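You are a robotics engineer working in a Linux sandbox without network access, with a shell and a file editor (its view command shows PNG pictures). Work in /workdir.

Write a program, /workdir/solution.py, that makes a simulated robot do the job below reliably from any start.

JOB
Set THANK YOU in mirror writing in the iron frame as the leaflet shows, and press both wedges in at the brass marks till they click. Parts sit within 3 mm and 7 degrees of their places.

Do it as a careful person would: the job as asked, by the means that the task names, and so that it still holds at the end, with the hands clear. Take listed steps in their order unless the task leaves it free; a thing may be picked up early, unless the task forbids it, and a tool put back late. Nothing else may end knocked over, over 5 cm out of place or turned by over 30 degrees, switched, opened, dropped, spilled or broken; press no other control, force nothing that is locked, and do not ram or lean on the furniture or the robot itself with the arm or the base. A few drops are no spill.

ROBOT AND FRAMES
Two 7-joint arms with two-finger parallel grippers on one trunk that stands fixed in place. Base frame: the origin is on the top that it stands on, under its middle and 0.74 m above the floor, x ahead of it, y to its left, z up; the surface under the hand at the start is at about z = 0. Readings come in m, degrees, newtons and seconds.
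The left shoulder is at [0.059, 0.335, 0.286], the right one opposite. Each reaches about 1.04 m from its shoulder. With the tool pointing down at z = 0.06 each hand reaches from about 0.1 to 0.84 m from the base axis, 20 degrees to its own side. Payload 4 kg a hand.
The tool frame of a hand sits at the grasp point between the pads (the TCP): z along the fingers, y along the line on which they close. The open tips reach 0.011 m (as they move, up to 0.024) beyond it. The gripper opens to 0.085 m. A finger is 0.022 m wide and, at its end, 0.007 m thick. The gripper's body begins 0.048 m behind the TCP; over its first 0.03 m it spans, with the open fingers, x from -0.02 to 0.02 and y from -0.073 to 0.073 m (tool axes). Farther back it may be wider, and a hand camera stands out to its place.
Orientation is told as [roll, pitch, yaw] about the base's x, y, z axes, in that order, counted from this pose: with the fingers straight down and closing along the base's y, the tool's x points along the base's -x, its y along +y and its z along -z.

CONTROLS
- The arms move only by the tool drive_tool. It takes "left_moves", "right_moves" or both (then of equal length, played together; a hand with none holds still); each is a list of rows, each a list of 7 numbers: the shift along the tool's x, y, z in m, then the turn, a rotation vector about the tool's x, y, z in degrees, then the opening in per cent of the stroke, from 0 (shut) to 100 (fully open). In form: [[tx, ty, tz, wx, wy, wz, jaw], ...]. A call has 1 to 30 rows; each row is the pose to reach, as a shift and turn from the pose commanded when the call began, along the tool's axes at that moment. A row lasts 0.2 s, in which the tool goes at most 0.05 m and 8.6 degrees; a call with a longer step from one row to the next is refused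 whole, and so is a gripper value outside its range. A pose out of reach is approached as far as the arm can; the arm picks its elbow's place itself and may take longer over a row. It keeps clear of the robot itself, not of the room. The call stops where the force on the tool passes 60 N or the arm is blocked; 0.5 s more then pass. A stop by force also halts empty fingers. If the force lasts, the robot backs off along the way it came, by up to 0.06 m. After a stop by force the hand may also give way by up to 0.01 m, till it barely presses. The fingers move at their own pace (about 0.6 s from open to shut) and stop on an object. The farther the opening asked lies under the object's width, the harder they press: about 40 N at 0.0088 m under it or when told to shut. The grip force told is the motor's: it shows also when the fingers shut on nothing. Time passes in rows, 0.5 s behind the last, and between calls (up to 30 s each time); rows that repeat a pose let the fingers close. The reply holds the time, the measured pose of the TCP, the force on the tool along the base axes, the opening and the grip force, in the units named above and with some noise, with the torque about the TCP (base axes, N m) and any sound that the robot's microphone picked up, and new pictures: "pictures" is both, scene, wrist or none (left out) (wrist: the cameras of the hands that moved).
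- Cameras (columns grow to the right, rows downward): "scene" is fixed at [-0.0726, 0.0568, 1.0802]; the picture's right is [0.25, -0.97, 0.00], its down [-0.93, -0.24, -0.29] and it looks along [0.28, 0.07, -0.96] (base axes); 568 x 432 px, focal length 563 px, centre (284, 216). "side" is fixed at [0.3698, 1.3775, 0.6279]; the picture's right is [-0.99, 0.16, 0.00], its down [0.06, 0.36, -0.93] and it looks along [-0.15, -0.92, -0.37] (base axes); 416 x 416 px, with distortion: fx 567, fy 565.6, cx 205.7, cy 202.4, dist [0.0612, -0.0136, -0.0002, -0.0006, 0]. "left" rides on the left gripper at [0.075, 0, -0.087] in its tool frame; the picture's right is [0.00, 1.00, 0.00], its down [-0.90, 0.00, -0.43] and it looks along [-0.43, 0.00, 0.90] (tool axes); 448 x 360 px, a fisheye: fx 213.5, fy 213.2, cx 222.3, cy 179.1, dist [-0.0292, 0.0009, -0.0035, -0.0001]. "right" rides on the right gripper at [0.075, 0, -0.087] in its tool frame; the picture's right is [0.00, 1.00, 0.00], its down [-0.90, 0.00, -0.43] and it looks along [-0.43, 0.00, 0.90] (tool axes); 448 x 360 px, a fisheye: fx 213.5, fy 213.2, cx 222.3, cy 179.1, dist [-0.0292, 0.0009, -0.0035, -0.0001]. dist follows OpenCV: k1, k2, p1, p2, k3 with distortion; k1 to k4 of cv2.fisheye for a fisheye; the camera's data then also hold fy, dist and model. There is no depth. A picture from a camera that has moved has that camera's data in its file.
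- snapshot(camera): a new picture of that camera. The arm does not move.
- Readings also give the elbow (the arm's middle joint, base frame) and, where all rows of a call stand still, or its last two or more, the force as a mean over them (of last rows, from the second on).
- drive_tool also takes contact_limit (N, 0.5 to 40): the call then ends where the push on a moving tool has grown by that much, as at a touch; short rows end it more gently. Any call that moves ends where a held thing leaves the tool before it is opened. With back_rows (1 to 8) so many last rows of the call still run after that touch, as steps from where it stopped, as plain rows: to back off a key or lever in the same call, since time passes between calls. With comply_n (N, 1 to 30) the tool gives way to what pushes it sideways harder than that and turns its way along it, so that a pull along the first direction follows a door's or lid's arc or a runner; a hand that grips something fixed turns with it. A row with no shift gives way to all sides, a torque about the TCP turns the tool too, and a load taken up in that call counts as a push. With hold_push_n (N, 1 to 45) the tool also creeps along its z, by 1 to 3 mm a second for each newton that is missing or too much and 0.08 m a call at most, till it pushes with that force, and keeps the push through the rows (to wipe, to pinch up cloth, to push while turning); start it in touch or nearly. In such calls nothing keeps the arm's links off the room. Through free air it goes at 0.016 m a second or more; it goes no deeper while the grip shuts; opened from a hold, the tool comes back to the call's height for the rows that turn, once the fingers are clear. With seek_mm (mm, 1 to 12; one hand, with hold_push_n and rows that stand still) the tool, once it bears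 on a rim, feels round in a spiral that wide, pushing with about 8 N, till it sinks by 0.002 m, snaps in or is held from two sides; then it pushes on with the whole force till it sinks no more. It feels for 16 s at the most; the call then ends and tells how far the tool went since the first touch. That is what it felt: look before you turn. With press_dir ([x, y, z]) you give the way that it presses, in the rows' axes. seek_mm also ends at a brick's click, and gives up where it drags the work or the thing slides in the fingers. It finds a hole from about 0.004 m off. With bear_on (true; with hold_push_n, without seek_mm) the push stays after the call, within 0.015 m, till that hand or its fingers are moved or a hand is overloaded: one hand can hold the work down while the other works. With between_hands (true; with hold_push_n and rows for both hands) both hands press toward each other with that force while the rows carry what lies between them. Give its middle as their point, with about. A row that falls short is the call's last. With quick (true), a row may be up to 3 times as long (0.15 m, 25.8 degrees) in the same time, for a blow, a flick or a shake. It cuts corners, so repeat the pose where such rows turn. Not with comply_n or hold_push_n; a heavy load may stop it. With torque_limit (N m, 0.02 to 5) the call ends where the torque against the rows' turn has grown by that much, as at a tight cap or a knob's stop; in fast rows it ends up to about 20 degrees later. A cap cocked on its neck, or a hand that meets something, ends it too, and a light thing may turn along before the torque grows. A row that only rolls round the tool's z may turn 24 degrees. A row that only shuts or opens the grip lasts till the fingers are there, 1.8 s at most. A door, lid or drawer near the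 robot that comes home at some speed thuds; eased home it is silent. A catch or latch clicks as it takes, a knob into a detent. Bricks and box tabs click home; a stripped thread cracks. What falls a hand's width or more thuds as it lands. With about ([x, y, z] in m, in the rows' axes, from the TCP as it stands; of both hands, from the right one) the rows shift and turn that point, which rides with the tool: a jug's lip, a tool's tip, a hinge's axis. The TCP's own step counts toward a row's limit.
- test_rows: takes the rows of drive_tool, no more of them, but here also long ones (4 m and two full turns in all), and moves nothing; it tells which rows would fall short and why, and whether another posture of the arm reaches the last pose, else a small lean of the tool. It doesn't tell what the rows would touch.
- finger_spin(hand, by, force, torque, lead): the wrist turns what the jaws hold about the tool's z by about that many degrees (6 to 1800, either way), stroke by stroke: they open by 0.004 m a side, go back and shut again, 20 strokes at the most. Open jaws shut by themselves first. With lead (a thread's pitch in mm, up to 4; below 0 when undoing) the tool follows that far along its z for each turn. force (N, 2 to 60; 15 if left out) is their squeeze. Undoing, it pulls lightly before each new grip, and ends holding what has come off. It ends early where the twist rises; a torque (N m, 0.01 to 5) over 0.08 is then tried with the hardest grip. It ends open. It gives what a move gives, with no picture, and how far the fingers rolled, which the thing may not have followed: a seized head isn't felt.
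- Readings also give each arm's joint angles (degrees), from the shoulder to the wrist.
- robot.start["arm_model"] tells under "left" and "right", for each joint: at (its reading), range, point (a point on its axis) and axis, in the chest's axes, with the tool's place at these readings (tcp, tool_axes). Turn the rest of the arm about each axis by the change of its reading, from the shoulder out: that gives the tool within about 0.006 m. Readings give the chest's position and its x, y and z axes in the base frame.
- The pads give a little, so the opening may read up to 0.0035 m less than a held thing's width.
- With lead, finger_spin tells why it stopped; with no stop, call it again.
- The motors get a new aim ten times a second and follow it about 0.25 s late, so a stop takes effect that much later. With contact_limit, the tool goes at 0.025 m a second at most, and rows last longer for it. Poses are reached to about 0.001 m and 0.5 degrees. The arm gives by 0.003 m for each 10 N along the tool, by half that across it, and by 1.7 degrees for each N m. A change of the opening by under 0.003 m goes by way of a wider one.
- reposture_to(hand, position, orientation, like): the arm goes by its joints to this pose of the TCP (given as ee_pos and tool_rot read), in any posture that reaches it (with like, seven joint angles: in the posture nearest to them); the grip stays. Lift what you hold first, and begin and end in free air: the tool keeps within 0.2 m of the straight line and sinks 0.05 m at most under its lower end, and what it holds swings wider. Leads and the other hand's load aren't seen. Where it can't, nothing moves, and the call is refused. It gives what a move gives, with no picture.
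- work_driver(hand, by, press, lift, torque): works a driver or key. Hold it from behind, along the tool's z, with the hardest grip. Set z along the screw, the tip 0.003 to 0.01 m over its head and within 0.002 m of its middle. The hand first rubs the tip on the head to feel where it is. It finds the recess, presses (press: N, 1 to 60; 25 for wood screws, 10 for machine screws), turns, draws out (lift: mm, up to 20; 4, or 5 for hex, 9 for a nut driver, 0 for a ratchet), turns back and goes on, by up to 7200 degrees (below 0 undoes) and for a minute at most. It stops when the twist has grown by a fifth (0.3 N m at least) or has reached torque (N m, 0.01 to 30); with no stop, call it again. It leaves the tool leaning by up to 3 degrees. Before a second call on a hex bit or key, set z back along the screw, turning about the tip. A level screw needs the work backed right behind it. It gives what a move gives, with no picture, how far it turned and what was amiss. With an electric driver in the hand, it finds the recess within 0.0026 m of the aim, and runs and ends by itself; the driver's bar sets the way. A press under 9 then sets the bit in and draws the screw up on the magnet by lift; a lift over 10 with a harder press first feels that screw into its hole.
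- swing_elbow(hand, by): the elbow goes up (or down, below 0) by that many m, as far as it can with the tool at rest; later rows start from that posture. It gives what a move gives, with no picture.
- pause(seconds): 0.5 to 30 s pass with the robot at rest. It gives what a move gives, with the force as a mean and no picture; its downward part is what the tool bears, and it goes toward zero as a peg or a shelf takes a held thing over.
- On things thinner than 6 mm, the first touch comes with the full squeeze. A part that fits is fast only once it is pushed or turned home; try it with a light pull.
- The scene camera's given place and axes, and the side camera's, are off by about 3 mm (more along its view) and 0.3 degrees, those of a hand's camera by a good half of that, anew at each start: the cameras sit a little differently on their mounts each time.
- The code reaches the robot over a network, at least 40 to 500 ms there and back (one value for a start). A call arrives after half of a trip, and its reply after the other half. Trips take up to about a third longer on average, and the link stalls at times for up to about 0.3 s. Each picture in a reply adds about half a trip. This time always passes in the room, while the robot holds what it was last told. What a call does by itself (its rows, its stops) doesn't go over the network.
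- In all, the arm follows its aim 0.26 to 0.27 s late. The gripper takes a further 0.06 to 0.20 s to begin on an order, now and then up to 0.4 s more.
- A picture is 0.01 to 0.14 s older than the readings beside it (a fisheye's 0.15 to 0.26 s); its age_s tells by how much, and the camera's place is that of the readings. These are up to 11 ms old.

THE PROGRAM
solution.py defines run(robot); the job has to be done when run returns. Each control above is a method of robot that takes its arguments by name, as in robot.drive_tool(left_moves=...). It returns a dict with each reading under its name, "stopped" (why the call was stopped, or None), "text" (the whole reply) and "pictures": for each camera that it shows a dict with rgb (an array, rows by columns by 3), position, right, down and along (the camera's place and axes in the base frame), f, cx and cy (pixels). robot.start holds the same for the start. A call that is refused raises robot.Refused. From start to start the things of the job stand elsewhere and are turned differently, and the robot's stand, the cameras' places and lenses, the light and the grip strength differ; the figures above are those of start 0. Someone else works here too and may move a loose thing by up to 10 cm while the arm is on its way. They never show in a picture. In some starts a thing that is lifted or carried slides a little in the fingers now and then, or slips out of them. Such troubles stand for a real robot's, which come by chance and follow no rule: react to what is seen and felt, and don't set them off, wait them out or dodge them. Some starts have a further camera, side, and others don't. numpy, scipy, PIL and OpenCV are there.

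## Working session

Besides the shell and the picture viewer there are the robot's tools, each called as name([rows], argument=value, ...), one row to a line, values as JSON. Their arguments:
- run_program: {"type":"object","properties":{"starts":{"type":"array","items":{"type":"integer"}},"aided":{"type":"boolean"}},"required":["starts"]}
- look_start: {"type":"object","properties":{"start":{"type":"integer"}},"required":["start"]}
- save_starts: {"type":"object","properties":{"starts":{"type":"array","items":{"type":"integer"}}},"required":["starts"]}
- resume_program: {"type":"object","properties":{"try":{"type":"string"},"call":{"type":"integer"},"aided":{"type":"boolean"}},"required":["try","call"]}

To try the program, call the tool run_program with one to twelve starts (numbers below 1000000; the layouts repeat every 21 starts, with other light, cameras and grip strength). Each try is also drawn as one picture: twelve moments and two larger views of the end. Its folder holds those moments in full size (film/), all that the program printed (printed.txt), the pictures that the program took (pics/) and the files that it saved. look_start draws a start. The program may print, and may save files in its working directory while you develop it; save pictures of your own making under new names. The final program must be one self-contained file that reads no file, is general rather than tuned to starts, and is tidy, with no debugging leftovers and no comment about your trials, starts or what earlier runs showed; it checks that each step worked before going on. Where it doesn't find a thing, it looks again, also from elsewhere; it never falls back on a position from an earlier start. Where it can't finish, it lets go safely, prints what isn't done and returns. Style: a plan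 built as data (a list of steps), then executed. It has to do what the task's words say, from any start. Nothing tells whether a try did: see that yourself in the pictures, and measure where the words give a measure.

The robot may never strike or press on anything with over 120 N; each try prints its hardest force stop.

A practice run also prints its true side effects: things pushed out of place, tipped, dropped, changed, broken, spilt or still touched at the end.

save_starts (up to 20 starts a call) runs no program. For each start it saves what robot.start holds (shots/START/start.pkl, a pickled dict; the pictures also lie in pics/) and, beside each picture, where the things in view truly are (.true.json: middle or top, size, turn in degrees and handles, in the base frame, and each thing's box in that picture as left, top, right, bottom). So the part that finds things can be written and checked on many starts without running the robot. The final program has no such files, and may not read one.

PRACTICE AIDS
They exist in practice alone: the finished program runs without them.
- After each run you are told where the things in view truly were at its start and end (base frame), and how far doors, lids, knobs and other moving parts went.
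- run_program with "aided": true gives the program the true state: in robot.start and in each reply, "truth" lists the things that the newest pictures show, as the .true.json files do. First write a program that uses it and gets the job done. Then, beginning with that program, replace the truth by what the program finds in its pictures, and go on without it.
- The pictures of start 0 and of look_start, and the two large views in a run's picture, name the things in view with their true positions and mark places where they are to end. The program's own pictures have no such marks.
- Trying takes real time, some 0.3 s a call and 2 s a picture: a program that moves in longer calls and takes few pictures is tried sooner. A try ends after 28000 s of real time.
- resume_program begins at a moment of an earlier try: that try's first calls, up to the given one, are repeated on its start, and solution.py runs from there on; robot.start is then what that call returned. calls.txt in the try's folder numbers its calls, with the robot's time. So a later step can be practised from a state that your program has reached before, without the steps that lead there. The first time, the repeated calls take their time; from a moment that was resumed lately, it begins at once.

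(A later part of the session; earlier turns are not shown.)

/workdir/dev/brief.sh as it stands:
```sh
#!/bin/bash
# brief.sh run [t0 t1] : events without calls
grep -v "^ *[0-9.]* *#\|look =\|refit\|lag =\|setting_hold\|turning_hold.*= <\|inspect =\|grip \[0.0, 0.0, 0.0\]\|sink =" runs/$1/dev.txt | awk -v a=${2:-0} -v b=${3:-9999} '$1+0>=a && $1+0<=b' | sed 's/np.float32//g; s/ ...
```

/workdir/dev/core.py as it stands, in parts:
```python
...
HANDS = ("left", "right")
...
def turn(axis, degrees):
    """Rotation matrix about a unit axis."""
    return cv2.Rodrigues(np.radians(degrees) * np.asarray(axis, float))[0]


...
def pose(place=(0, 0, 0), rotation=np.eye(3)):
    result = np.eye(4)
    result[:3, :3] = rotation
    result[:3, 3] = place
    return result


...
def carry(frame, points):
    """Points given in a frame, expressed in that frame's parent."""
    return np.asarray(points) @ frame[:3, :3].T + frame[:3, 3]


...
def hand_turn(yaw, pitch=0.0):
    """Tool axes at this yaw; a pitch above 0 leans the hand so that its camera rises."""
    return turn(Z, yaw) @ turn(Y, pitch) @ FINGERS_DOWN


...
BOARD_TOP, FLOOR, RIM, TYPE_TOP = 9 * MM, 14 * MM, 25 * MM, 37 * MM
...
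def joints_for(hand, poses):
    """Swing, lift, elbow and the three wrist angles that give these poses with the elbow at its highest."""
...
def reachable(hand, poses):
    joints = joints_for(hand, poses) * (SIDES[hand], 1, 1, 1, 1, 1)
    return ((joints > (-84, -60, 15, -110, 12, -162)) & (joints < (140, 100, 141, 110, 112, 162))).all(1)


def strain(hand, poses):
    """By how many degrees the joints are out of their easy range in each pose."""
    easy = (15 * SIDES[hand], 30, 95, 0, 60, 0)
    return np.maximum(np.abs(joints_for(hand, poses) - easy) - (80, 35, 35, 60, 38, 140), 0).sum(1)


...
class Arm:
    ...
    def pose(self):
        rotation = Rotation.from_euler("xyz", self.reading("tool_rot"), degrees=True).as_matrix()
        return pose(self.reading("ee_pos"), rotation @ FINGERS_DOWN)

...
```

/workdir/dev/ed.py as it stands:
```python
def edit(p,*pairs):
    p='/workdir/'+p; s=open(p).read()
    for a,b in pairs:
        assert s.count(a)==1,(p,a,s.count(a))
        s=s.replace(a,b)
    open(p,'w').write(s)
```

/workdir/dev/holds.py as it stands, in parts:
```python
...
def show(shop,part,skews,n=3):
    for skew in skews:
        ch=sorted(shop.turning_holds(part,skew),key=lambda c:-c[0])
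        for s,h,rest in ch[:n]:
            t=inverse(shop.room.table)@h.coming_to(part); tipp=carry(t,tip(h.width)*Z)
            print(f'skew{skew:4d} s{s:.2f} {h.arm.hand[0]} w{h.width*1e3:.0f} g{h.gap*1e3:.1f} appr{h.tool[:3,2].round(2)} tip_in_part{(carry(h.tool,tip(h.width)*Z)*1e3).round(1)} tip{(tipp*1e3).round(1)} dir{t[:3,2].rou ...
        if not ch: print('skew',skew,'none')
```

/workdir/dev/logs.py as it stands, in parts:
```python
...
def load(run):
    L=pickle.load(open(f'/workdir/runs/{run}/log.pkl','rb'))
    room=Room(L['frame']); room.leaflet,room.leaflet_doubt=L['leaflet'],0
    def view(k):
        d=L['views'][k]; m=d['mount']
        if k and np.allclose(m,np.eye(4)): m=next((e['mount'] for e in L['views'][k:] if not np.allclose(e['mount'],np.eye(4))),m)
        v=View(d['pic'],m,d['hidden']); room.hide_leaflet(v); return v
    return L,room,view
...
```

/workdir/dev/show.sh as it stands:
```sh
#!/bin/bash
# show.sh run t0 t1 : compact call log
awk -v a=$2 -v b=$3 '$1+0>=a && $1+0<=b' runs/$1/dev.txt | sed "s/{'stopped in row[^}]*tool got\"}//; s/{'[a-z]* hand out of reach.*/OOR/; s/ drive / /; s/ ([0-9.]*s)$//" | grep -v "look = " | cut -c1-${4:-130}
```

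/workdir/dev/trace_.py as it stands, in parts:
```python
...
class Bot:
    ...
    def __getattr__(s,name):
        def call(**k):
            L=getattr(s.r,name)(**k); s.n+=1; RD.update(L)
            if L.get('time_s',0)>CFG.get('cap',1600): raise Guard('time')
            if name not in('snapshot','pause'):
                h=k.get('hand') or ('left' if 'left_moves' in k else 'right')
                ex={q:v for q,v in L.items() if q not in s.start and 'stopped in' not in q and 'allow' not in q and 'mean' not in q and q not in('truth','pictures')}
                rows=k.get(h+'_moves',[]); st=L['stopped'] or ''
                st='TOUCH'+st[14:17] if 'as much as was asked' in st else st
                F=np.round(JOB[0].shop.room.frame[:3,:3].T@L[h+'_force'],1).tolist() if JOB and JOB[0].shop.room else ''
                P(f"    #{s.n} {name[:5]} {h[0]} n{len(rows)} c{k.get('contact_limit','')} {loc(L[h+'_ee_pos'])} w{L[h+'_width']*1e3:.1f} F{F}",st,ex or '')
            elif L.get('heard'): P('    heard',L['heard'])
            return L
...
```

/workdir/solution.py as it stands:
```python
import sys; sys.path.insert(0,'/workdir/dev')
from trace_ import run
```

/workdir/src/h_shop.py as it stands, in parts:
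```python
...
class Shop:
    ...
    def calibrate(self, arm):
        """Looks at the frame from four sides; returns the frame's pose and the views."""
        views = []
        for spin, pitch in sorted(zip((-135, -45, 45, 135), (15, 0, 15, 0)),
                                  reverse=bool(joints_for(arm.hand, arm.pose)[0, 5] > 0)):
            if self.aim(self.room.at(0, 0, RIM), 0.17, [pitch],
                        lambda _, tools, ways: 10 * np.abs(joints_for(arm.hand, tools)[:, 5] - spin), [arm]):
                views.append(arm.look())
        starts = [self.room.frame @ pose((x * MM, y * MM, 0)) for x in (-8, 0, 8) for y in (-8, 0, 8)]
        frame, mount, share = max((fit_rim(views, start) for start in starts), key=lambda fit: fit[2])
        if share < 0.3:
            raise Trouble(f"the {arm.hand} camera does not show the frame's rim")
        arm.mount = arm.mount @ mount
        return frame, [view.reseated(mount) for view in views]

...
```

View /workdir/runs/019_start41/film.png

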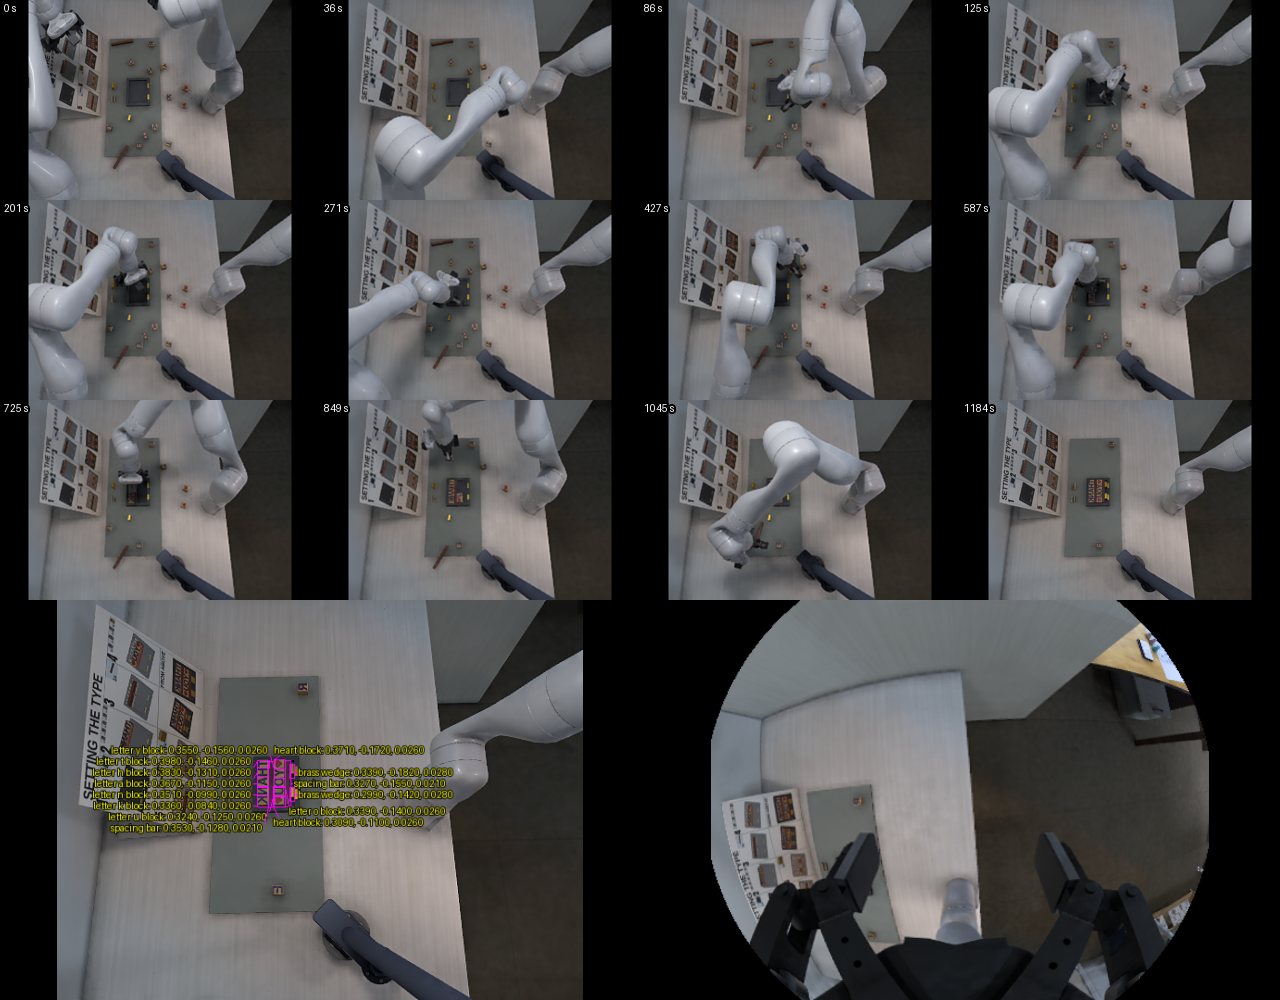

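```bash
cd /workdir && nproc; ls -la --time-style=full-iso runs/019_start41/dev.txt runs/019_start26/dev.txt runs/019_start*/state_0_* | cut -c30-; sed -n 30,40p runs/019_start41/calls.txt | cut -c1-400; grep -n "OOR" dev/show.sh; grep -n "#3[2-7] \|#7[56] " runs/019_start41/dev.txt | cut -c1-600
```

```text
2
8 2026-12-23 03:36:20.206157624 +0000 runs/019_start26/dev.txt
5 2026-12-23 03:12:27.757521899 +0000 runs/019_start26/state_0_51.pkl
5 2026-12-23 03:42:24.465222730 +0000 runs/019_start41/dev.txt
3 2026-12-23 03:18:44.619804140 +0000 runs/019_start41/state_0_183.pkl
30 64.7 s pause
31 64.7 s snapshot
32 65.7 s swing_elbow
33 71.8 s drive_tool
34 72.9 s pause
35 72.9 s snapshot
36 73.9 s swing_elbow
37 74.7 s drive_tool
38 75.7 s pause
39 77.3 s drive_tool
40 78.8 s drive_tool
3:awk -v a=$2 -v b=$3 '$1+0>=a && $1+0<=b' runs/$1/dev.txt | sed "s/{'stopped in row[^}]*tool got\"}//; s/{'[a-z]* hand out of reach.*/OOR/; s/ drive / /; s/ ([0-9.]*s)$//" | grep -v "look = " | cut -c1-${4:-130}
27:  65.7     #32 swing r n0 c [18.0, -29.1, 99.8] w85.2 F[0.0, 0.0, 0.6]  {'right hand out of reach, approached as far as the arm can': 'row 1'}
28:  71.8     #33 drive r n13 c [-36.8, -37.7, 91.7] w85.2 F[0.1, -0.1, 0.3]  
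30:  73.9     #36 swing r n0 c [-36.7, -37.7, 91.8] w85.2 F[-0.5, 0.2, 0.1]  {'right hand out of reach, approached as far as the arm can': 'row 1'}
31:  74.7     #37 drive r n15 c [-36.7, -37.7, 91.8] w85.2 F[0.0, 0.0, 0.3]  {'right hand out of reach, approached as far as the arm can': 'row 1 (row 1: joint 1 at its end (1 is at the shoulder); short by 0.002 m and 3.0 degrees)'}
62: 149.0     #75 swing r n0 c [20.7, -29.5, 100.9] w85.2 F[0.6, 1.4, 0.1]  {'right hand out of reach, approached as far as the arm can': 'row 1'}
63: 152.5     #76 drive r n13 c [-32.8, -36.6, 91.4] w85.2 F[-1.0, -0.8, 0.4]  {'right hand out of reach, approached as far as the arm can': 'row 12 (row 12: joint 1 at its end (1 is at the shoulder); short by 0.004 m and 3.0 degrees)'}
```

```bash
cd /workdir && python - <<'E'
import sys,pickle; sys.path.insert(0,'dev')
from ed import edit
edit('dev/trace_.py',("""F{F}",st,ex or '')""","""F{F}",st,ex or '','q'+str(np.round(L[h+'_joint angles']).astype(int).tolist()).replace(' ',''))"""))
S=pickle.load(open('shots/0/start.pkl','rb'))
for h in ('left','right'):
    m=S['arm_model'][h]
    print(h,[(j['range']) for j in (m['joints'] if 'joints' in m else m)] if not isinstance(m,dict) or 'joints' in m else {k:(v.get('range') if isinstance(v,dict) else None) for k,v in m.items()})
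E
sed -i 's/s\/{.\[a-z\]\* hand out of reach\.\*\/OOR\//XX/' /dev/null; cat dev/show.sh; echo '{"troubles":1,"cap":100}' > dev/cfg.json
```

```text
left {'at': None, 'range': None, 'point': None, 'axis': None, 'slides': None, 'tcp': None, 'tool_axes': None}
right {'at': None, 'range': None, 'point': None, 'axis': None, 'slides': None, 'tcp': None, 'tool_axes': None}
#!/bin/bash
# show.sh run t0 t1 : compact call log
awk -v a=$2 -v b=$3 '$1+0>=a && $1+0<=b' runs/$1/dev.txt | sed "s/{'stopped in row[^}]*tool got\"}//; s/{'[a-z]* hand out of reach.*/OOR/; s/ drive / /; s/ ([0-9.]*s)$//" | grep -v "look = " | cut -c1-${4:-130}sed: couldn't edit /dev/null: not a regular file
```

run_program(starts=[41], aided=true)

```text
start 41: the program ran to its end; ended at 116 s after 57 calls; force stops 0; side effects: none; picture: runs/020_start41/film.png
truly, at the start (base frame, m): letter t block middle [0.081, -0.06, 0.012], turned 117.0 degrees; letter h block middle [0.178, -0.014, 0.021], turned 64.0 degrees; letter a block middle [0.175, -0.07, 0.021], turned -131.0 degrees; letter n block middle [0.378, -0.247, 0.021], turned 68.0 degrees; letter k block middle [0.224, -0.218, 0.012], turned 43.0 degrees; spacing bar middle [0.19, 0.122, 0.016], turned 102.0 degrees; heart block middle [0.197, -0.304, 0.012], turned -74.0 degrees; letter y block middle [0.35, -0.311, 0.016], turned 153.0 degrees; letter o block middle [0.475, -0.218, 0.021], turned 54.0 degrees; letter u block middle [0.317, 0.073, 0.021], turned 119.0 degrees; heart block middle [0.149, -0.235, 0.012], turned 114.0 degrees; spacing bar middle [0.588, -0.264, 0.016], turned 55.0 degrees; brass wedge middle [0.283, -0.021, 0.023], turned 123.0 degrees; brass wedge middle [0.448, -0.076,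 0.023], turned -45.0 degrees; type setting leaflet middle [0.607, -0.01, 0.133], turned -42.0 degrees; letter r block middle [0.473, -0.356, 0.021], turned -45.0 degrees
truly, at the end (base frame, m): letter t block middle [0.081, -0.06, 0.012], turned 117.0 degrees; letter h block middle [0.178, -0.014, 0.021], turned 64.0 degrees; letter a block middle [0.175, -0.07, 0.021], turned -131.0 degrees; letter n block middle [0.378, -0.247, 0.021], turned 68.0 degrees; letter k block middle [0.224, -0.218, 0.012], turned 43.0 degrees; spacing bar middle [0.19, 0.122, 0.016], turned 102.0 degrees; heart block middle [0.197, -0.304, 0.012], turned -74.0 degrees; letter y block middle [0.35, -0.311, 0.016], turned 153.0 degrees; letter o block middle [0.475, -0.218, 0.021], turned 54.0 degrees; letter u block middle [0.317, 0.073, 0.021], turned 119.0 degrees; heart block middle [0.149, -0.235, 0.012], turned 114.0 degrees; spacing bar middle [0.588, -0.264, 0.016], turned 55.0 degrees; brass wedge middle [0.283, -0.021, 0.023], turned 123.0 degrees; brass wedge middle [0.448, -0.076, 0.023], turned -45.0 degrees; letter r block middle [0.473, -0.356, 0.021], turned -45.0 degrees; iron type frame middle [0.346, -0.136, 0.017], turned -45.0 degrees
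 rows}, **options))
              ~~~~~~~~~~~~~~~~~~~~~^^^^^^^^^^^^^^^^^^^^^^^^^^^^^^^^^^^^^^^^^^^
  File "/workdir/dev/trace_.py", line 35, in call
    if L.get('time_s',0)>CFG.get('cap',1600): raise Guard('time')
                                              ^^^^^^^^^^^^^^^^^^^
trace_.Guard: time

real 187 views 17
```

```bash
cd /workdir && python - <<'E'
import pickle
S=pickle.load(open('shots/0/start.pkl','rb'))
for h in ('left','right'): print(h,S['arm_model'][h]['range'])
E
cat > dev/show.sh <<'E'
#!/bin/bash
# show.sh run t0 t1 : compact call log
awk -v a=$2 -v b=$3 '$1+0>=a && $1+0<=b' runs/$1/dev.txt | sed "s/{'stopped in row[^}]*tool got\"}//; s/{'[a-z]* hand out of reach[^}]*}/OOR/; s/ drive / /; s/ ([0-9.]*s)$//; s/np.float32//g" | grep -v "look = " | cut -c1-${4:-130}
E
dev/show.sh 020_start41 0 120 150 | grep "#"
```

```text
left [[-175.0, 175.0], [-126.0, 126.0], [-175.0, 175.0], [2.0, 145.0], [-175.0, 175.0], [-117.0, 117.0], [-175.0, 175.0]]
right [[-175.0, 175.0], [-126.0, 126.0], [-175.0, 175.0], [2.0, 145.0], [-175.0, 175.0], [-117.0, 117.0], [-175.0, 175.0]]
   5.8     #1 swing r n0 c [266.1, -130.2, 305.6] w85.2 F[-0.0, -0.4, 0.0]  OOR q[25,16,48,93,-12,76,-154]
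  10.7     #2 r n21 c [247.1, -318.0, 569.0] w85.2 F[0.4, 0.7, -0.1]   q[20,-14,39,69,16,102,-15]
  13.5     #3 l n10 c [27.5, 15.6, 102.0] w85.2 F[-0.4, -0.4, 0.5]   q[52,46,-7,76,7,58,134]
  18.6     #6 l n17 c [-36.0, 39.0, 92.0] w85.2 F[-1.5, 0.7, -0.2]   q[55,35,9,106,-30,32,66]
  23.0     #9 l n13 c [-28.2, -18.0, 103.8] w85.2 F[-0.4, -0.6, 0.3]   q[84,45,40,88,-32,59,-20]
  26.1     #12 swing l n0 c [-27.2, -17.0, 104.0] w85.2 F[-0.6, 0.4, -0.7]  OOR q[65,41,8,87,-6,53,-41]
  29.3     #13 l n13 c [12.2, -51.2, 90.8] w85.2 F[0.1, -0.0, 0.5]   q[83,57,32,64,-14,74,-117]
  32.9     #16 swing l n0 c [14.1, -47.9, 90.6] w85.2 F[-0.6, -0.6, 0.1]  OOR q[74,54,11,63,3,72,-128]
  36.4     #17 l n15 c [-113.9, -165.5, 153.0] w85.2 F[0.5, 0.2, 0.9]   q[73,35,-15,90,16,54,-64]
  42.4     #20 l n21 c [-228.3, -94.6, 136.1] w85.2 F[0.6, 0.1, 0.4]   q[18,49,-71,113,29,48,66]
  46.6     #23 swing l n0 c [-227.8, -94.4, 135.7] w85.2 F[-0.3, -0.3, 0.2]  OOR q[52,28,-13,114,-26,47,120]
  51.6     #24 l n22 c [-239.4, 262.6, 568.8] w85.2 F[-0.6, 0.9, -0.5]   q[24,-8,3,68,0,100,0]
  55.9     #25 r n18 c [-27.8, 22.2, 100.6] w85.2 F[0.1, 1.1, -0.3]   q[35,26,-5,119,4,36,-132]
  60.7     #28 r n15 c [-36.6, -37.2, 90.7] w85.2 F[-0.0, -1.0, -0.6]   q[48,19,-4,141,51,17,-100]
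  65.0     #31 r n13 c [17.6, -29.1, 101.0] w85.2 F[1.3, 0.2, -0.1]   q[-4,30,-46,125,34,39,10]
  67.7     #34 swing r n0 c [17.2, -29.5, 100.5] w85.2 F[0.2, 0.2, -0.6]  OOR q[8,24,-28,126,20,34,25]
  70.5     #35 r n11 c [54.7, 0.8, 91.6] w85.2 F[-0.1, -0.2, -0.2]   q[-20,43,-52,113,26,46,90]
  74.7     #38 swing r n0 c [53.8, 0.3, 91.3] w85.2 F[0.4, -0.6, 0.3]  OOR q[1,32,-19,114,-4,42,121]
  76.7     #39 r n7 c [158.0, 55.8, 134.1] w85.2 F[-0.7, 0.3, -0.3]   q[-11,37,-16,98,-19,54,115]
  80.0     #42 r n7 c [306.3, 27.0, 134.3] w85.2 F[-0.4, 0.1, -0.2]   q[-20,39,-8,91,-26,53,105]
  83.3     #45 r n8 c [300.9, -199.4, 143.4] w85.2 F[0.3, 1.4, -0.4]   q[-37,27,-3,108,-16,52,121]
  86.5     #48 r n7 c [142.7, -181.9, 147.2] w85.2 F[-0.2, -0.1, -0.2]   q[-33,15,-13,127,-12,47,134]
  90.3     #51 r n10 c [-23.2, 49.3, 134.6] w85.2 F[0.8, 0.6, 0.8]   q[2,27,-24,119,-25,36,102]
  93.5     #54 r n7 c [-193.6, 92.3, 129.8] w85.2 F[-0.3, -0.7, -0.2]   q[26,35,-27,106,-15,42,98]
```

```bash
cd /workdir && cat > /tmp/c1.py <<'E'
import sys; sys.path.insert(0,'/workdir/dev')
from core import *
lens=np.array([.075,0,-.087])
for fr in (pose((.298,.109,0),turn(Z,-90)),pose((.346,-.136,0),turn(Z,-45))):
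  for hand in HANDS:
    for w,ps in ((10,None),(3,(0,15))):
      out=[]
      for spin,pitch in zip((-135,-45,45,135),(15,0,15,0)):
        turns=np.array([hand_turn(yaw,p) for yaw in range(0,360,15) for p in (ps or [pitch])]); ways=turns@turn(Y,-14)@-Z
        tools=np.array([pose(carry(fr,RIM*Z)+.17*way-r@lens,r) for way,r in zip(ways,turns)])
        J=joints_for(hand,tools); P=np.tile(ps or [pitch],24)
        c=5*strain(hand,tools)+w*np.abs(J[:,5]-spin)+1e4*~reachable(hand,tools)+2*np.abs(P-pitch)
        k=c.argmin(); out.append((int(P[k]),J[k].round().astype(int).tolist()))
      print(hand,w,out)
E
python /tmp/c1.py
```

```text
left 10 [(15, [-63, 29, 118, 19, 43, -138]), (0, [-47, 19, 130, 0, 31, -47]), (15, [-20, 19, 139, -42, 21, 109]), (0, [-39, 24, 121, 0, 35, 141])]
left 3 [(15, [-63, 29, 118, 19, 43, -138]), (0, [-47, 19, 130, 0, 31, -47]), (0, [-38, 20, 129, 0, 31, 52]), (0, [-39, 24, 121, 0, 35, 141])]
right 10 [(15, [50, 48, 76, 12, 66, -136]), (0, [59, 36, 97, 0, 47, -46]), (15, [67, 29, 118, -17, 20, 38]), (0, [64, 41, 87, 0, 52, 139])]
right 3 [(15, [50, 48, 76, 12, 66, -136]), (0, [59, 36, 97, 0, 47, -46]), (0, [64, 36, 97, 0, 47, 49]), (0, [64, 41, 87, 0, 52, 139])]
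left 10 [(15, [-69, 54, 63, 12, 73, -134]), (0, [-61, 41, 87, 0, 52, -46]), (15, [-53, 33, 109, -13, 24, 33]), (0, [-56, 46, 75, 0, 58, 139])]
left 3 [(15, [-69, 54, 63, 12, 73, -134]), (0, [-61, 41, 87, 0, 52, -46]), (15, [-53, 33, 109, -13, 24, 33]), (0, [-56, 46, 75, 0, 58, 139])]
right 10 [(15, [15, 30, 115, 19, 44, -135]), (0, [30, 21, 126, 0, 32, -45]), (15, [52, 19, 140, -46, 16, 96]), (0, [39, 25, 118, 0, 36, 129])]
right 3 [(15, [15, 30, 115, 19, 44, -135]), (0, [30, 21, 126, 0, 32, -45]), (0, [38, 21, 127, 0, 32, 38]), (0, [39, 25, 118, 0, 36, 129])]
```

```bash
cd /workdir && python - <<'E'
import sys; sys.path.insert(0,'dev')
from ed import edit
edit('src/h_shop.py',("(15, 0, 15, 0))","(15, 0, 0, 15))"))
E
sed -i 's/(15,0,15,0)/(15,0,0,15)/; s/((10,None),(3,(0,15)))/((10,None),)/' /tmp/c1.py; python dev/build.py; python /tmp/c1.py; echo '{"troubles":8,"cap":1900}' > dev/cfg.json; dev/brief.sh 019_start26 660 760 | cut -c1-160
```

```text
2102 lines
left 10 [(15, [-63, 29, 118, 19, 43, -138]), (0, [-47, 19, 130, 0, 31, -47]), (0, [-38, 20, 129, 0, 31, 52]), (15, [-21, 27, 122, -22, 39, 132])]
right 10 [(15, [50, 48, 76, 12, 66, -136]), (0, [59, 36, 97, 0, 47, -46]), (0, [64, 36, 97, 0, 47, 49]), (15, [73, 49, 74, -12, 68, 138])]
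left 10 [(15, [-69, 54, 63, 12, 73, -134]), (0, [-61, 41, 87, 0, 52, -46]), (0, [-56, 41, 87, 0, 52, 49]), (15, [-48, 55, 61, -12, 74, 136])]
right 10 [(15, [15, 30, 115, 19, 44, -135]), (0, [30, 21, 126, 0, 32, -45]), (0, [38, 21, 127, 0, 32, 38]), (15, [55, 29, 117, -21, 42, 131])]
 663.9   let_go = <Y [20.3, -7.7, 25.6] yaw-0.2 t0 m0.00 l0.00>
 666.6   locate Y v63 [0.2, -0.0, 0.0] 0.7 [(0.04), (0.06), (0.82)] True frame [-0.4, 0.4]
 666.6 > carry_out heart at 44, -7 mm
 666.6 > take <heart [167.3, -103.8, 20.5] yaw-77.0 t0 m0.08 l1.15> <left w25 g6 a[0.0, 0.0, -1.0] p[4.0, 0.0, 29.0] ->[43.2, -6.8, 25.5]>
 673.1   read block  [11, 12, 13, 14, 64] <heart [166.9, -104.2, 20.5] yaw-75.1 t0 m0.07 l1.98>
 683.6 !! heart at 44, -7 mm: the block has slipped out of the fingers
 683.6 > recover
 684.8 > search [107.3, -57.3, 98.3]
 687.5   discover = [<heart [150.4, -91.0, 20.5] yaw-64.3 t0 m0.04 l2.70>]
 687.5 > carry_out heart at 44, -7 mm
 691.3   locate Y v66 [-0.2, -0.3, 0.0] 0.2 [(0.06), (0.05), (0.82)] True frame [-0.6, 0.3]
 691.3   locate O v66 [-0.0, -1.7, 0.0] 2.0 [(0.15), (0.39), (0.74)] True frame [-0.6, 0.3]
 691.3   locate U v66 [-0.4, -0.9, 0.0] 1.5 [(0.11), (0.12), (0.83)] True frame [-0.6, 0.3]
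 691.3   locate heart v66 [-0.3, -0.9, 0.0] 0.2 [(0.04), (0.04), None] True frame [-0.6, 0.3]
 691.3   locate T v66 [1.1, 0.4, 0.0] 0.4 [(0.04), (0.05), (0.68)] True frame [-0.6, 0.3]
 691.3   locate H v66 [0.8, 0.2, 0.0] 0.4 [(0.08), (0.28), (0.59)] True frame [-0.6, 0.3]
 691.3   locate A v66 [0.3, 0.2, 0.0] 0.1 [(0.07), (0.21), (0.73)] True frame [-0.6, 0.3]
 691.3   locate N v66 [-0.2, 0.2, 0.0] 1.3 [(0.11), (0.09), None] True frame [-0.6, 0.3]
 691.3   locate K v66 [-0.2, 0.1, 0.0] 0.3 [(0.05), (0.06), None] True frame [-0.6, 0.3]
 691.3   misplaced = []
 691.3 > take <heart [150.4, -91.0, 20.5] yaw-64.3 t0 m0.04 l2.70> <left w25 g6 a[0.0, 0.0, -1.0] p[4.0, 0.0, 29.0] ->[43.0, -7.0, 25.5]>
 695.1   read block  [65, 67] <heart [150.2, -90.8, 20.5] yaw-66.7 t0 m0.04 l4.42>
 724.4   let_go = <heart [41.6, -7.5, 26.3] yaw-0.1 t0 m0.00 l0.00>
 727.0   locate heart v69 [0.6, -2.4, 0.0] 0.3 [(0.05), (0.05), (0.05)] True frame [-0.8, 0.4]
 727.0 > carry_out bar at 0, -26 mm
 727.0 > take <bar [386.0, -29.3, 7.0] yaw-151.1 t0 m0.08 l0.67> <left w12 g6 a[-0.1, 0.0, -0.99] p[43.0, 0.0, 25.0] ->[-0.7, -25.4, 21.0]>
 733.9   read bar  [11, 12, 13, 14, 70] <bar [386.0, -30.1, 7.0] yaw-151.2 t0 m0.09 l0.91>
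```

run_program(starts=[28,34,27,45], aided=true)

```text
start 28: the program ran to its end; ended at 944 s after 550 calls; force stops 0; side effects: none; picture: runs/021_start28/film.png
truly, at the start (base frame, m): letter t block middle [0.117, 0.017, 0.021], turned -48.0 degrees; letter h block middle [0.206, 0.068, 0.021], turned -15.0 degrees; letter a block middle [0.472, -0.222, 0.021], turned 21.0 degrees; letter n block middle [0.221, -0.192, 0.011], turned -81.0 degrees; letter k block middle [0.253, -0.27, 0.012], turned -117.0 degrees; spacing bar middle [0.289, 0.026, 0.016], turned 168.0 degrees; heart block middle [0.28, -0.235, 0.017], turned 165.0 degrees; letter y block middle [0.586, -0.274, 0.021], turned 23.0 degrees; letter o block middle [0.093, -0.12, 0.012], turned 88.0 degrees; letter u block middle [0.192, -0.253, 0.012], turned 142.0 degrees; heart block middle [0.264, -0.079, 0.021], turned 57.0 degrees; spacing bar middle [0.565, -0.162, 0.016], turned 125.0 degrees; brass wedge middle [0.516, -0.084, 0.014], turned 134.0 degrees; brass wedge middle [0.462, -0.174, 0.023], turned -93.0 degrees; type setting leaflet middle [0.561, 0.049, 0.133], turned -45.0 degrees; letter r block middle [0.473, -0.356, 0.021], turned -45.0 degrees
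truly, at the end (base frame, m): letter t block middle [0.398, -0.146, 0.026], turned -45.0 degrees; letter h block middle [0.383, -0.131, 0.026], turned -45.0 degrees; letter a block middle [0.367, -0.115, 0.026], turned -45.0 degrees; letter n block middle [0.351, -0.099, 0.026], turned 135.0 degrees; letter k block middle [0.336, -0.084, 0.026], turned -45.0 degrees; spacing bar middle [0.353, -0.128, 0.021], turned -45.0 degrees; heart block middle [0.371, -0.172, 0.026], turned -45.0 degrees; letter y block middle [0.355, -0.156, 0.026], turned -45.0 degrees; letter o block middle [0.339, -0.14, 0.026], turned -45.0 degrees; letter u block middle [0.324, -0.125, 0.026], turned -45.0 degrees; heart block middle [0.309, -0.11, 0.026], turned -45.0 degrees; spacing bar middle [0.327, -0.155, 0.021], turned -45.0 degrees; brass wedge middle [0.299, -0.142, 0.028], turned -45.0 degrees; brass wedge middle [0.339, -0.182, 0.028], turned 135.0 degrees
real 1427 views 96

start 34: the program ran to its end; ended at 1074 s after 628 calls; force stops 0; side effects: none; picture: runs/021_start34/film.png
truly, at the start (base frame, m): letter t block middle [0.132, -0.167, 0.012], turned -135.0 degrees; letter h block middle [0.139, 0.094, 0.012], turned -115.0 degrees; letter a block middle [0.404, -0.234, 0.021], turned -28.0 degrees; letter n block middle [0.573, -0.412, 0.012], turned -51.0 degrees; letter k block middle [0.211, 0.052, 0.021], turned 87.0 degrees; spacing bar middle [0.25, -0.017, 0.016], turned -175.0 degrees; heart block middle [0.488, -0.247, 0.021], turned 5.0 degrees; letter y block middle [0.53, -0.382, 0.016], turned -134.0 degrees; letter o block middle [0.295, -0.256, 0.016], turned 176.0 degrees; letter u block middle [0.077, -0.129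, 0.012], turned 1.0 degrees; heart block middle [0.222, -0.247, 0.012], turned -9.0 degrees; spacing bar middle [0.404, -0.378, 0.013], turned 52.0 degrees; brass wedge middle [0.385, 0.057, 0.017], turned 45.0 degrees; brass wedge middle [0.474, -0.091, 0.023], turned -104.0 degrees; type setting leaflet middle [0.54, 0.058, 0.133], turned -45.0 degrees; letter r block middle [0.473, -0.356, 0.021], turned -45.0 degrees
truly, at the end (base frame, m): letter t block middle [0.398, -0.146, 0.026], turned -45.0 degrees; letter h block middle [0.383, -0.131, 0.026], turned 135.0 degrees; letter a block middle [0.367, -0.115, 0.026], turned -45.0 degrees; letter n block middle [0.351, -0.1, 0.026], turned 135.0 degrees; letter k block middle [0.336, -0.084, 0.026], turned -45.0 degrees; spacing bar middle [0.353, -0.128, 0.021], turned -45.0 degrees; heart block middle [0.372, -0.172, 0.026], turned -45.0 degrees; letter y block middle [0.356, -0.156, 0.026], turned -45.0 degrees; letter o block middle [0.34, -0.141, 0.026], turned 135.0 degrees; letter u block middle [0.325, -0.125, 0.026], turned -45.0 degrees; heart block middle [0.309, -0.11, 0.026], turned -45.0 degrees; spacing bar middle [0.328, -0.155, 0.021], turned 135.0 degrees; brass wedge middle [0.339, -0.182, 0.028], turned -44.0 degrees; brass wedge middle [0.3, -0.143, 0.028], turned 135.0 degrees
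248 H at 23, 30 mm: the fingers shut to 0 mm on the block
258 H at 23, 30 mm: the block is not as it was seen
933 wedge at 28, -37 mm: the left hand did not get to its goal (it fell short)
real 1600 views 103

start 27: the program ran to its end; ended at 1029 s after 587 calls; force stops 0; side effects: none; picture: runs/021_start27/film.png
truly, at the start (base frame, m): letter t block middle [0.278, 0.253, 0.021], turned -7.0 degrees; letter h block middle [0.205, 0.23, 0.021], turned -64.0 degrees; letter a block middle [0.461, -0.039, 0.013], turned -88.0 degrees; letter n block middle [0.395, -0.196, 0.012], turned -107.0 degrees; letter k block middle [0.135, 0.254, 0.012], turned -78.0 degrees; spacing bar middle [0.167, 0.029, 0.013], turned -161.0 degrees; heart block middle [0.311, -0.212, 0.012], turned -147.0 degrees; letter y block middle [0.39, 0.145, 0.021], turned 166.0 degrees; letter o block middle [0.345, 0.363, 0.021], turned 162.0 degrees; letter u block middle [0.132, 0.202, 0.012], turned 147.0 degrees; heart block middle [0.274, 0.211, 0.021], turned -62.0 degrees; spacing bar middle [0.143, -0.082, 0.007], turned -132.0 degrees; brass wedge middle [0.458, 0.176, 0.005], turned -88.0 degrees; brass wedge middle [0.433, 0.031, 0.023], turned -179.0 degrees; type setting leaflet middle [0.573, 0.109, 0.133], turned -90.0 degrees; letter r block middle [0.233, -0.136, 0.021], turned -90.0 degrees
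truly, at the end (base frame, m): letter t block middle [0.328, 0.065, 0.026], turned -90.0 degrees; letter h block middle [0.328, 0.086, 0.026], turned 90.0 degrees; letter a block middle [0.328, 0.109, 0.026], turned -90.0 degrees; letter n block middle [0.328, 0.132, 0.026], turned 90.0 degrees; letter k block middle [0.328, 0.154, 0.026], turned -90.0 degrees; spacing bar middle [0.273, 0.109, 0.021], turned -90.0 degrees; heart block middle [0.291, 0.066, 0.026], turned -90.0 degrees; letter y block middle [0.291, 0.089, 0.026], turned -90.0 degrees; letter o block middle [0.291, 0.111, 0.026], turned 90.0 degrees; letter u block middle [0.291, 0.132, 0.026], turned -90.0 degrees; heart block middle [0.291, 0.154, 0.026], turned -90.0 degrees; spacing bar middle [0.31, 0.11, 0.021], turned 90.0 degrees; brass wedge middle [0.261, 0.082, 0.028], turned 90.0 degrees; brass wedge middle [0.261, 0.138, 0.028], turned 90.0 degrees
real 1554 views 99

start 45: the program ran to its end; ended at 1148 s after 667 calls; force stops 0; side effects: none; picture: runs/021_start45/film.png
truly, at the start (base frame, m): letter t block middle [0.12, -0.139, 0.012], turned 3.0 degrees; letter h block middle [0.205, -0.205, 0.012], turned -135.0 degrees; letter a block middle [0.427, 0.011, 0.012], turned 60.0 degrees; letter n block middle [0.254, -0.252, 0.012], turned 94.0 degrees; letter k block middle [0.46, -0.166, 0.021], turned 149.0 degrees; spacing bar middle [0.295, 0.1, 0.016], turned -23.0 degrees; heart block middle [0.617, -0.274, 0.021], turned 152.0 degrees; letter y block middle [0.281, -0.022, 0.021], turned 24.0 degrees; letter o block middle [0.098, -0.091, 0.012], turned -20.0 degrees; letter u block middle [0.211, 0.126, 0.021], turned 143.0 degrees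; heart block middle [0.498, -0.229, 0.021], turned 121.0 degrees; spacing bar middle [0.35, -0.409, 0.007], turned 48.0 degrees; brass wedge middle [0.373, -0.024, 0.023], turned -63.0 degrees; brass wedge middle [0.53, -0.081, 0.005], turned 129.0 degrees; letter r block middle [0.473, -0.356, 0.021], turned -45.0 degrees; type setting leaflet middle [0.545, 0.063, 0.133], turned -45.0 degrees
truly, at the end (base frame, m): letter t block middle [0.398, -0.146, 0.026], turned -45.0 degrees; letter h block middle [0.383, -0.131, 0.026], turned -45.0 degrees; letter a block middle [0.367, -0.115, 0.026], turned -45.0 degrees; letter n block middle [0.351, -0.099, 0.026], turned 135.0 degrees; letter k block middle [0.336, -0.084, 0.026], turned -45.0 degrees; spacing bar middle [0.354, -0.128, 0.021], turned 135.0 degrees; heart block middle [0.371, -0.172, 0.026], turned -45.0 degrees; letter y block middle [0.355, -0.156, 0.026], turned -45.0 degrees; letter o block middle [0.34, -0.14, 0.026], turned -45.0 degrees; letter u block middle [0.324, -0.125, 0.026], turned -45.0 degrees; heart block middle [0.309, -0.11, 0.026], turned -45.0 degrees; spacing bar middle [0.328, -0.155, 0.021], turned -45.0 degrees; brass wedge middle [0.3, -0.143, 0.028], turned 135.0 degrees; brass wedge middle [0.339, -0.182, 0.028], turned 135.0 degrees
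277 A at 0, 30 mm: the fingers shut to 24 mm on the block
357 A at 0, 30 mm: the block has slipped out of the fingers
566 heart at -44, -7 mm: the block has moved
1000 wedge at 28, -37 mm: the wedge has slipped out of the fingers
1086 wedge at 28, -37 mm: the wedge has slipped out of the fingers
real 1733 views 125
```

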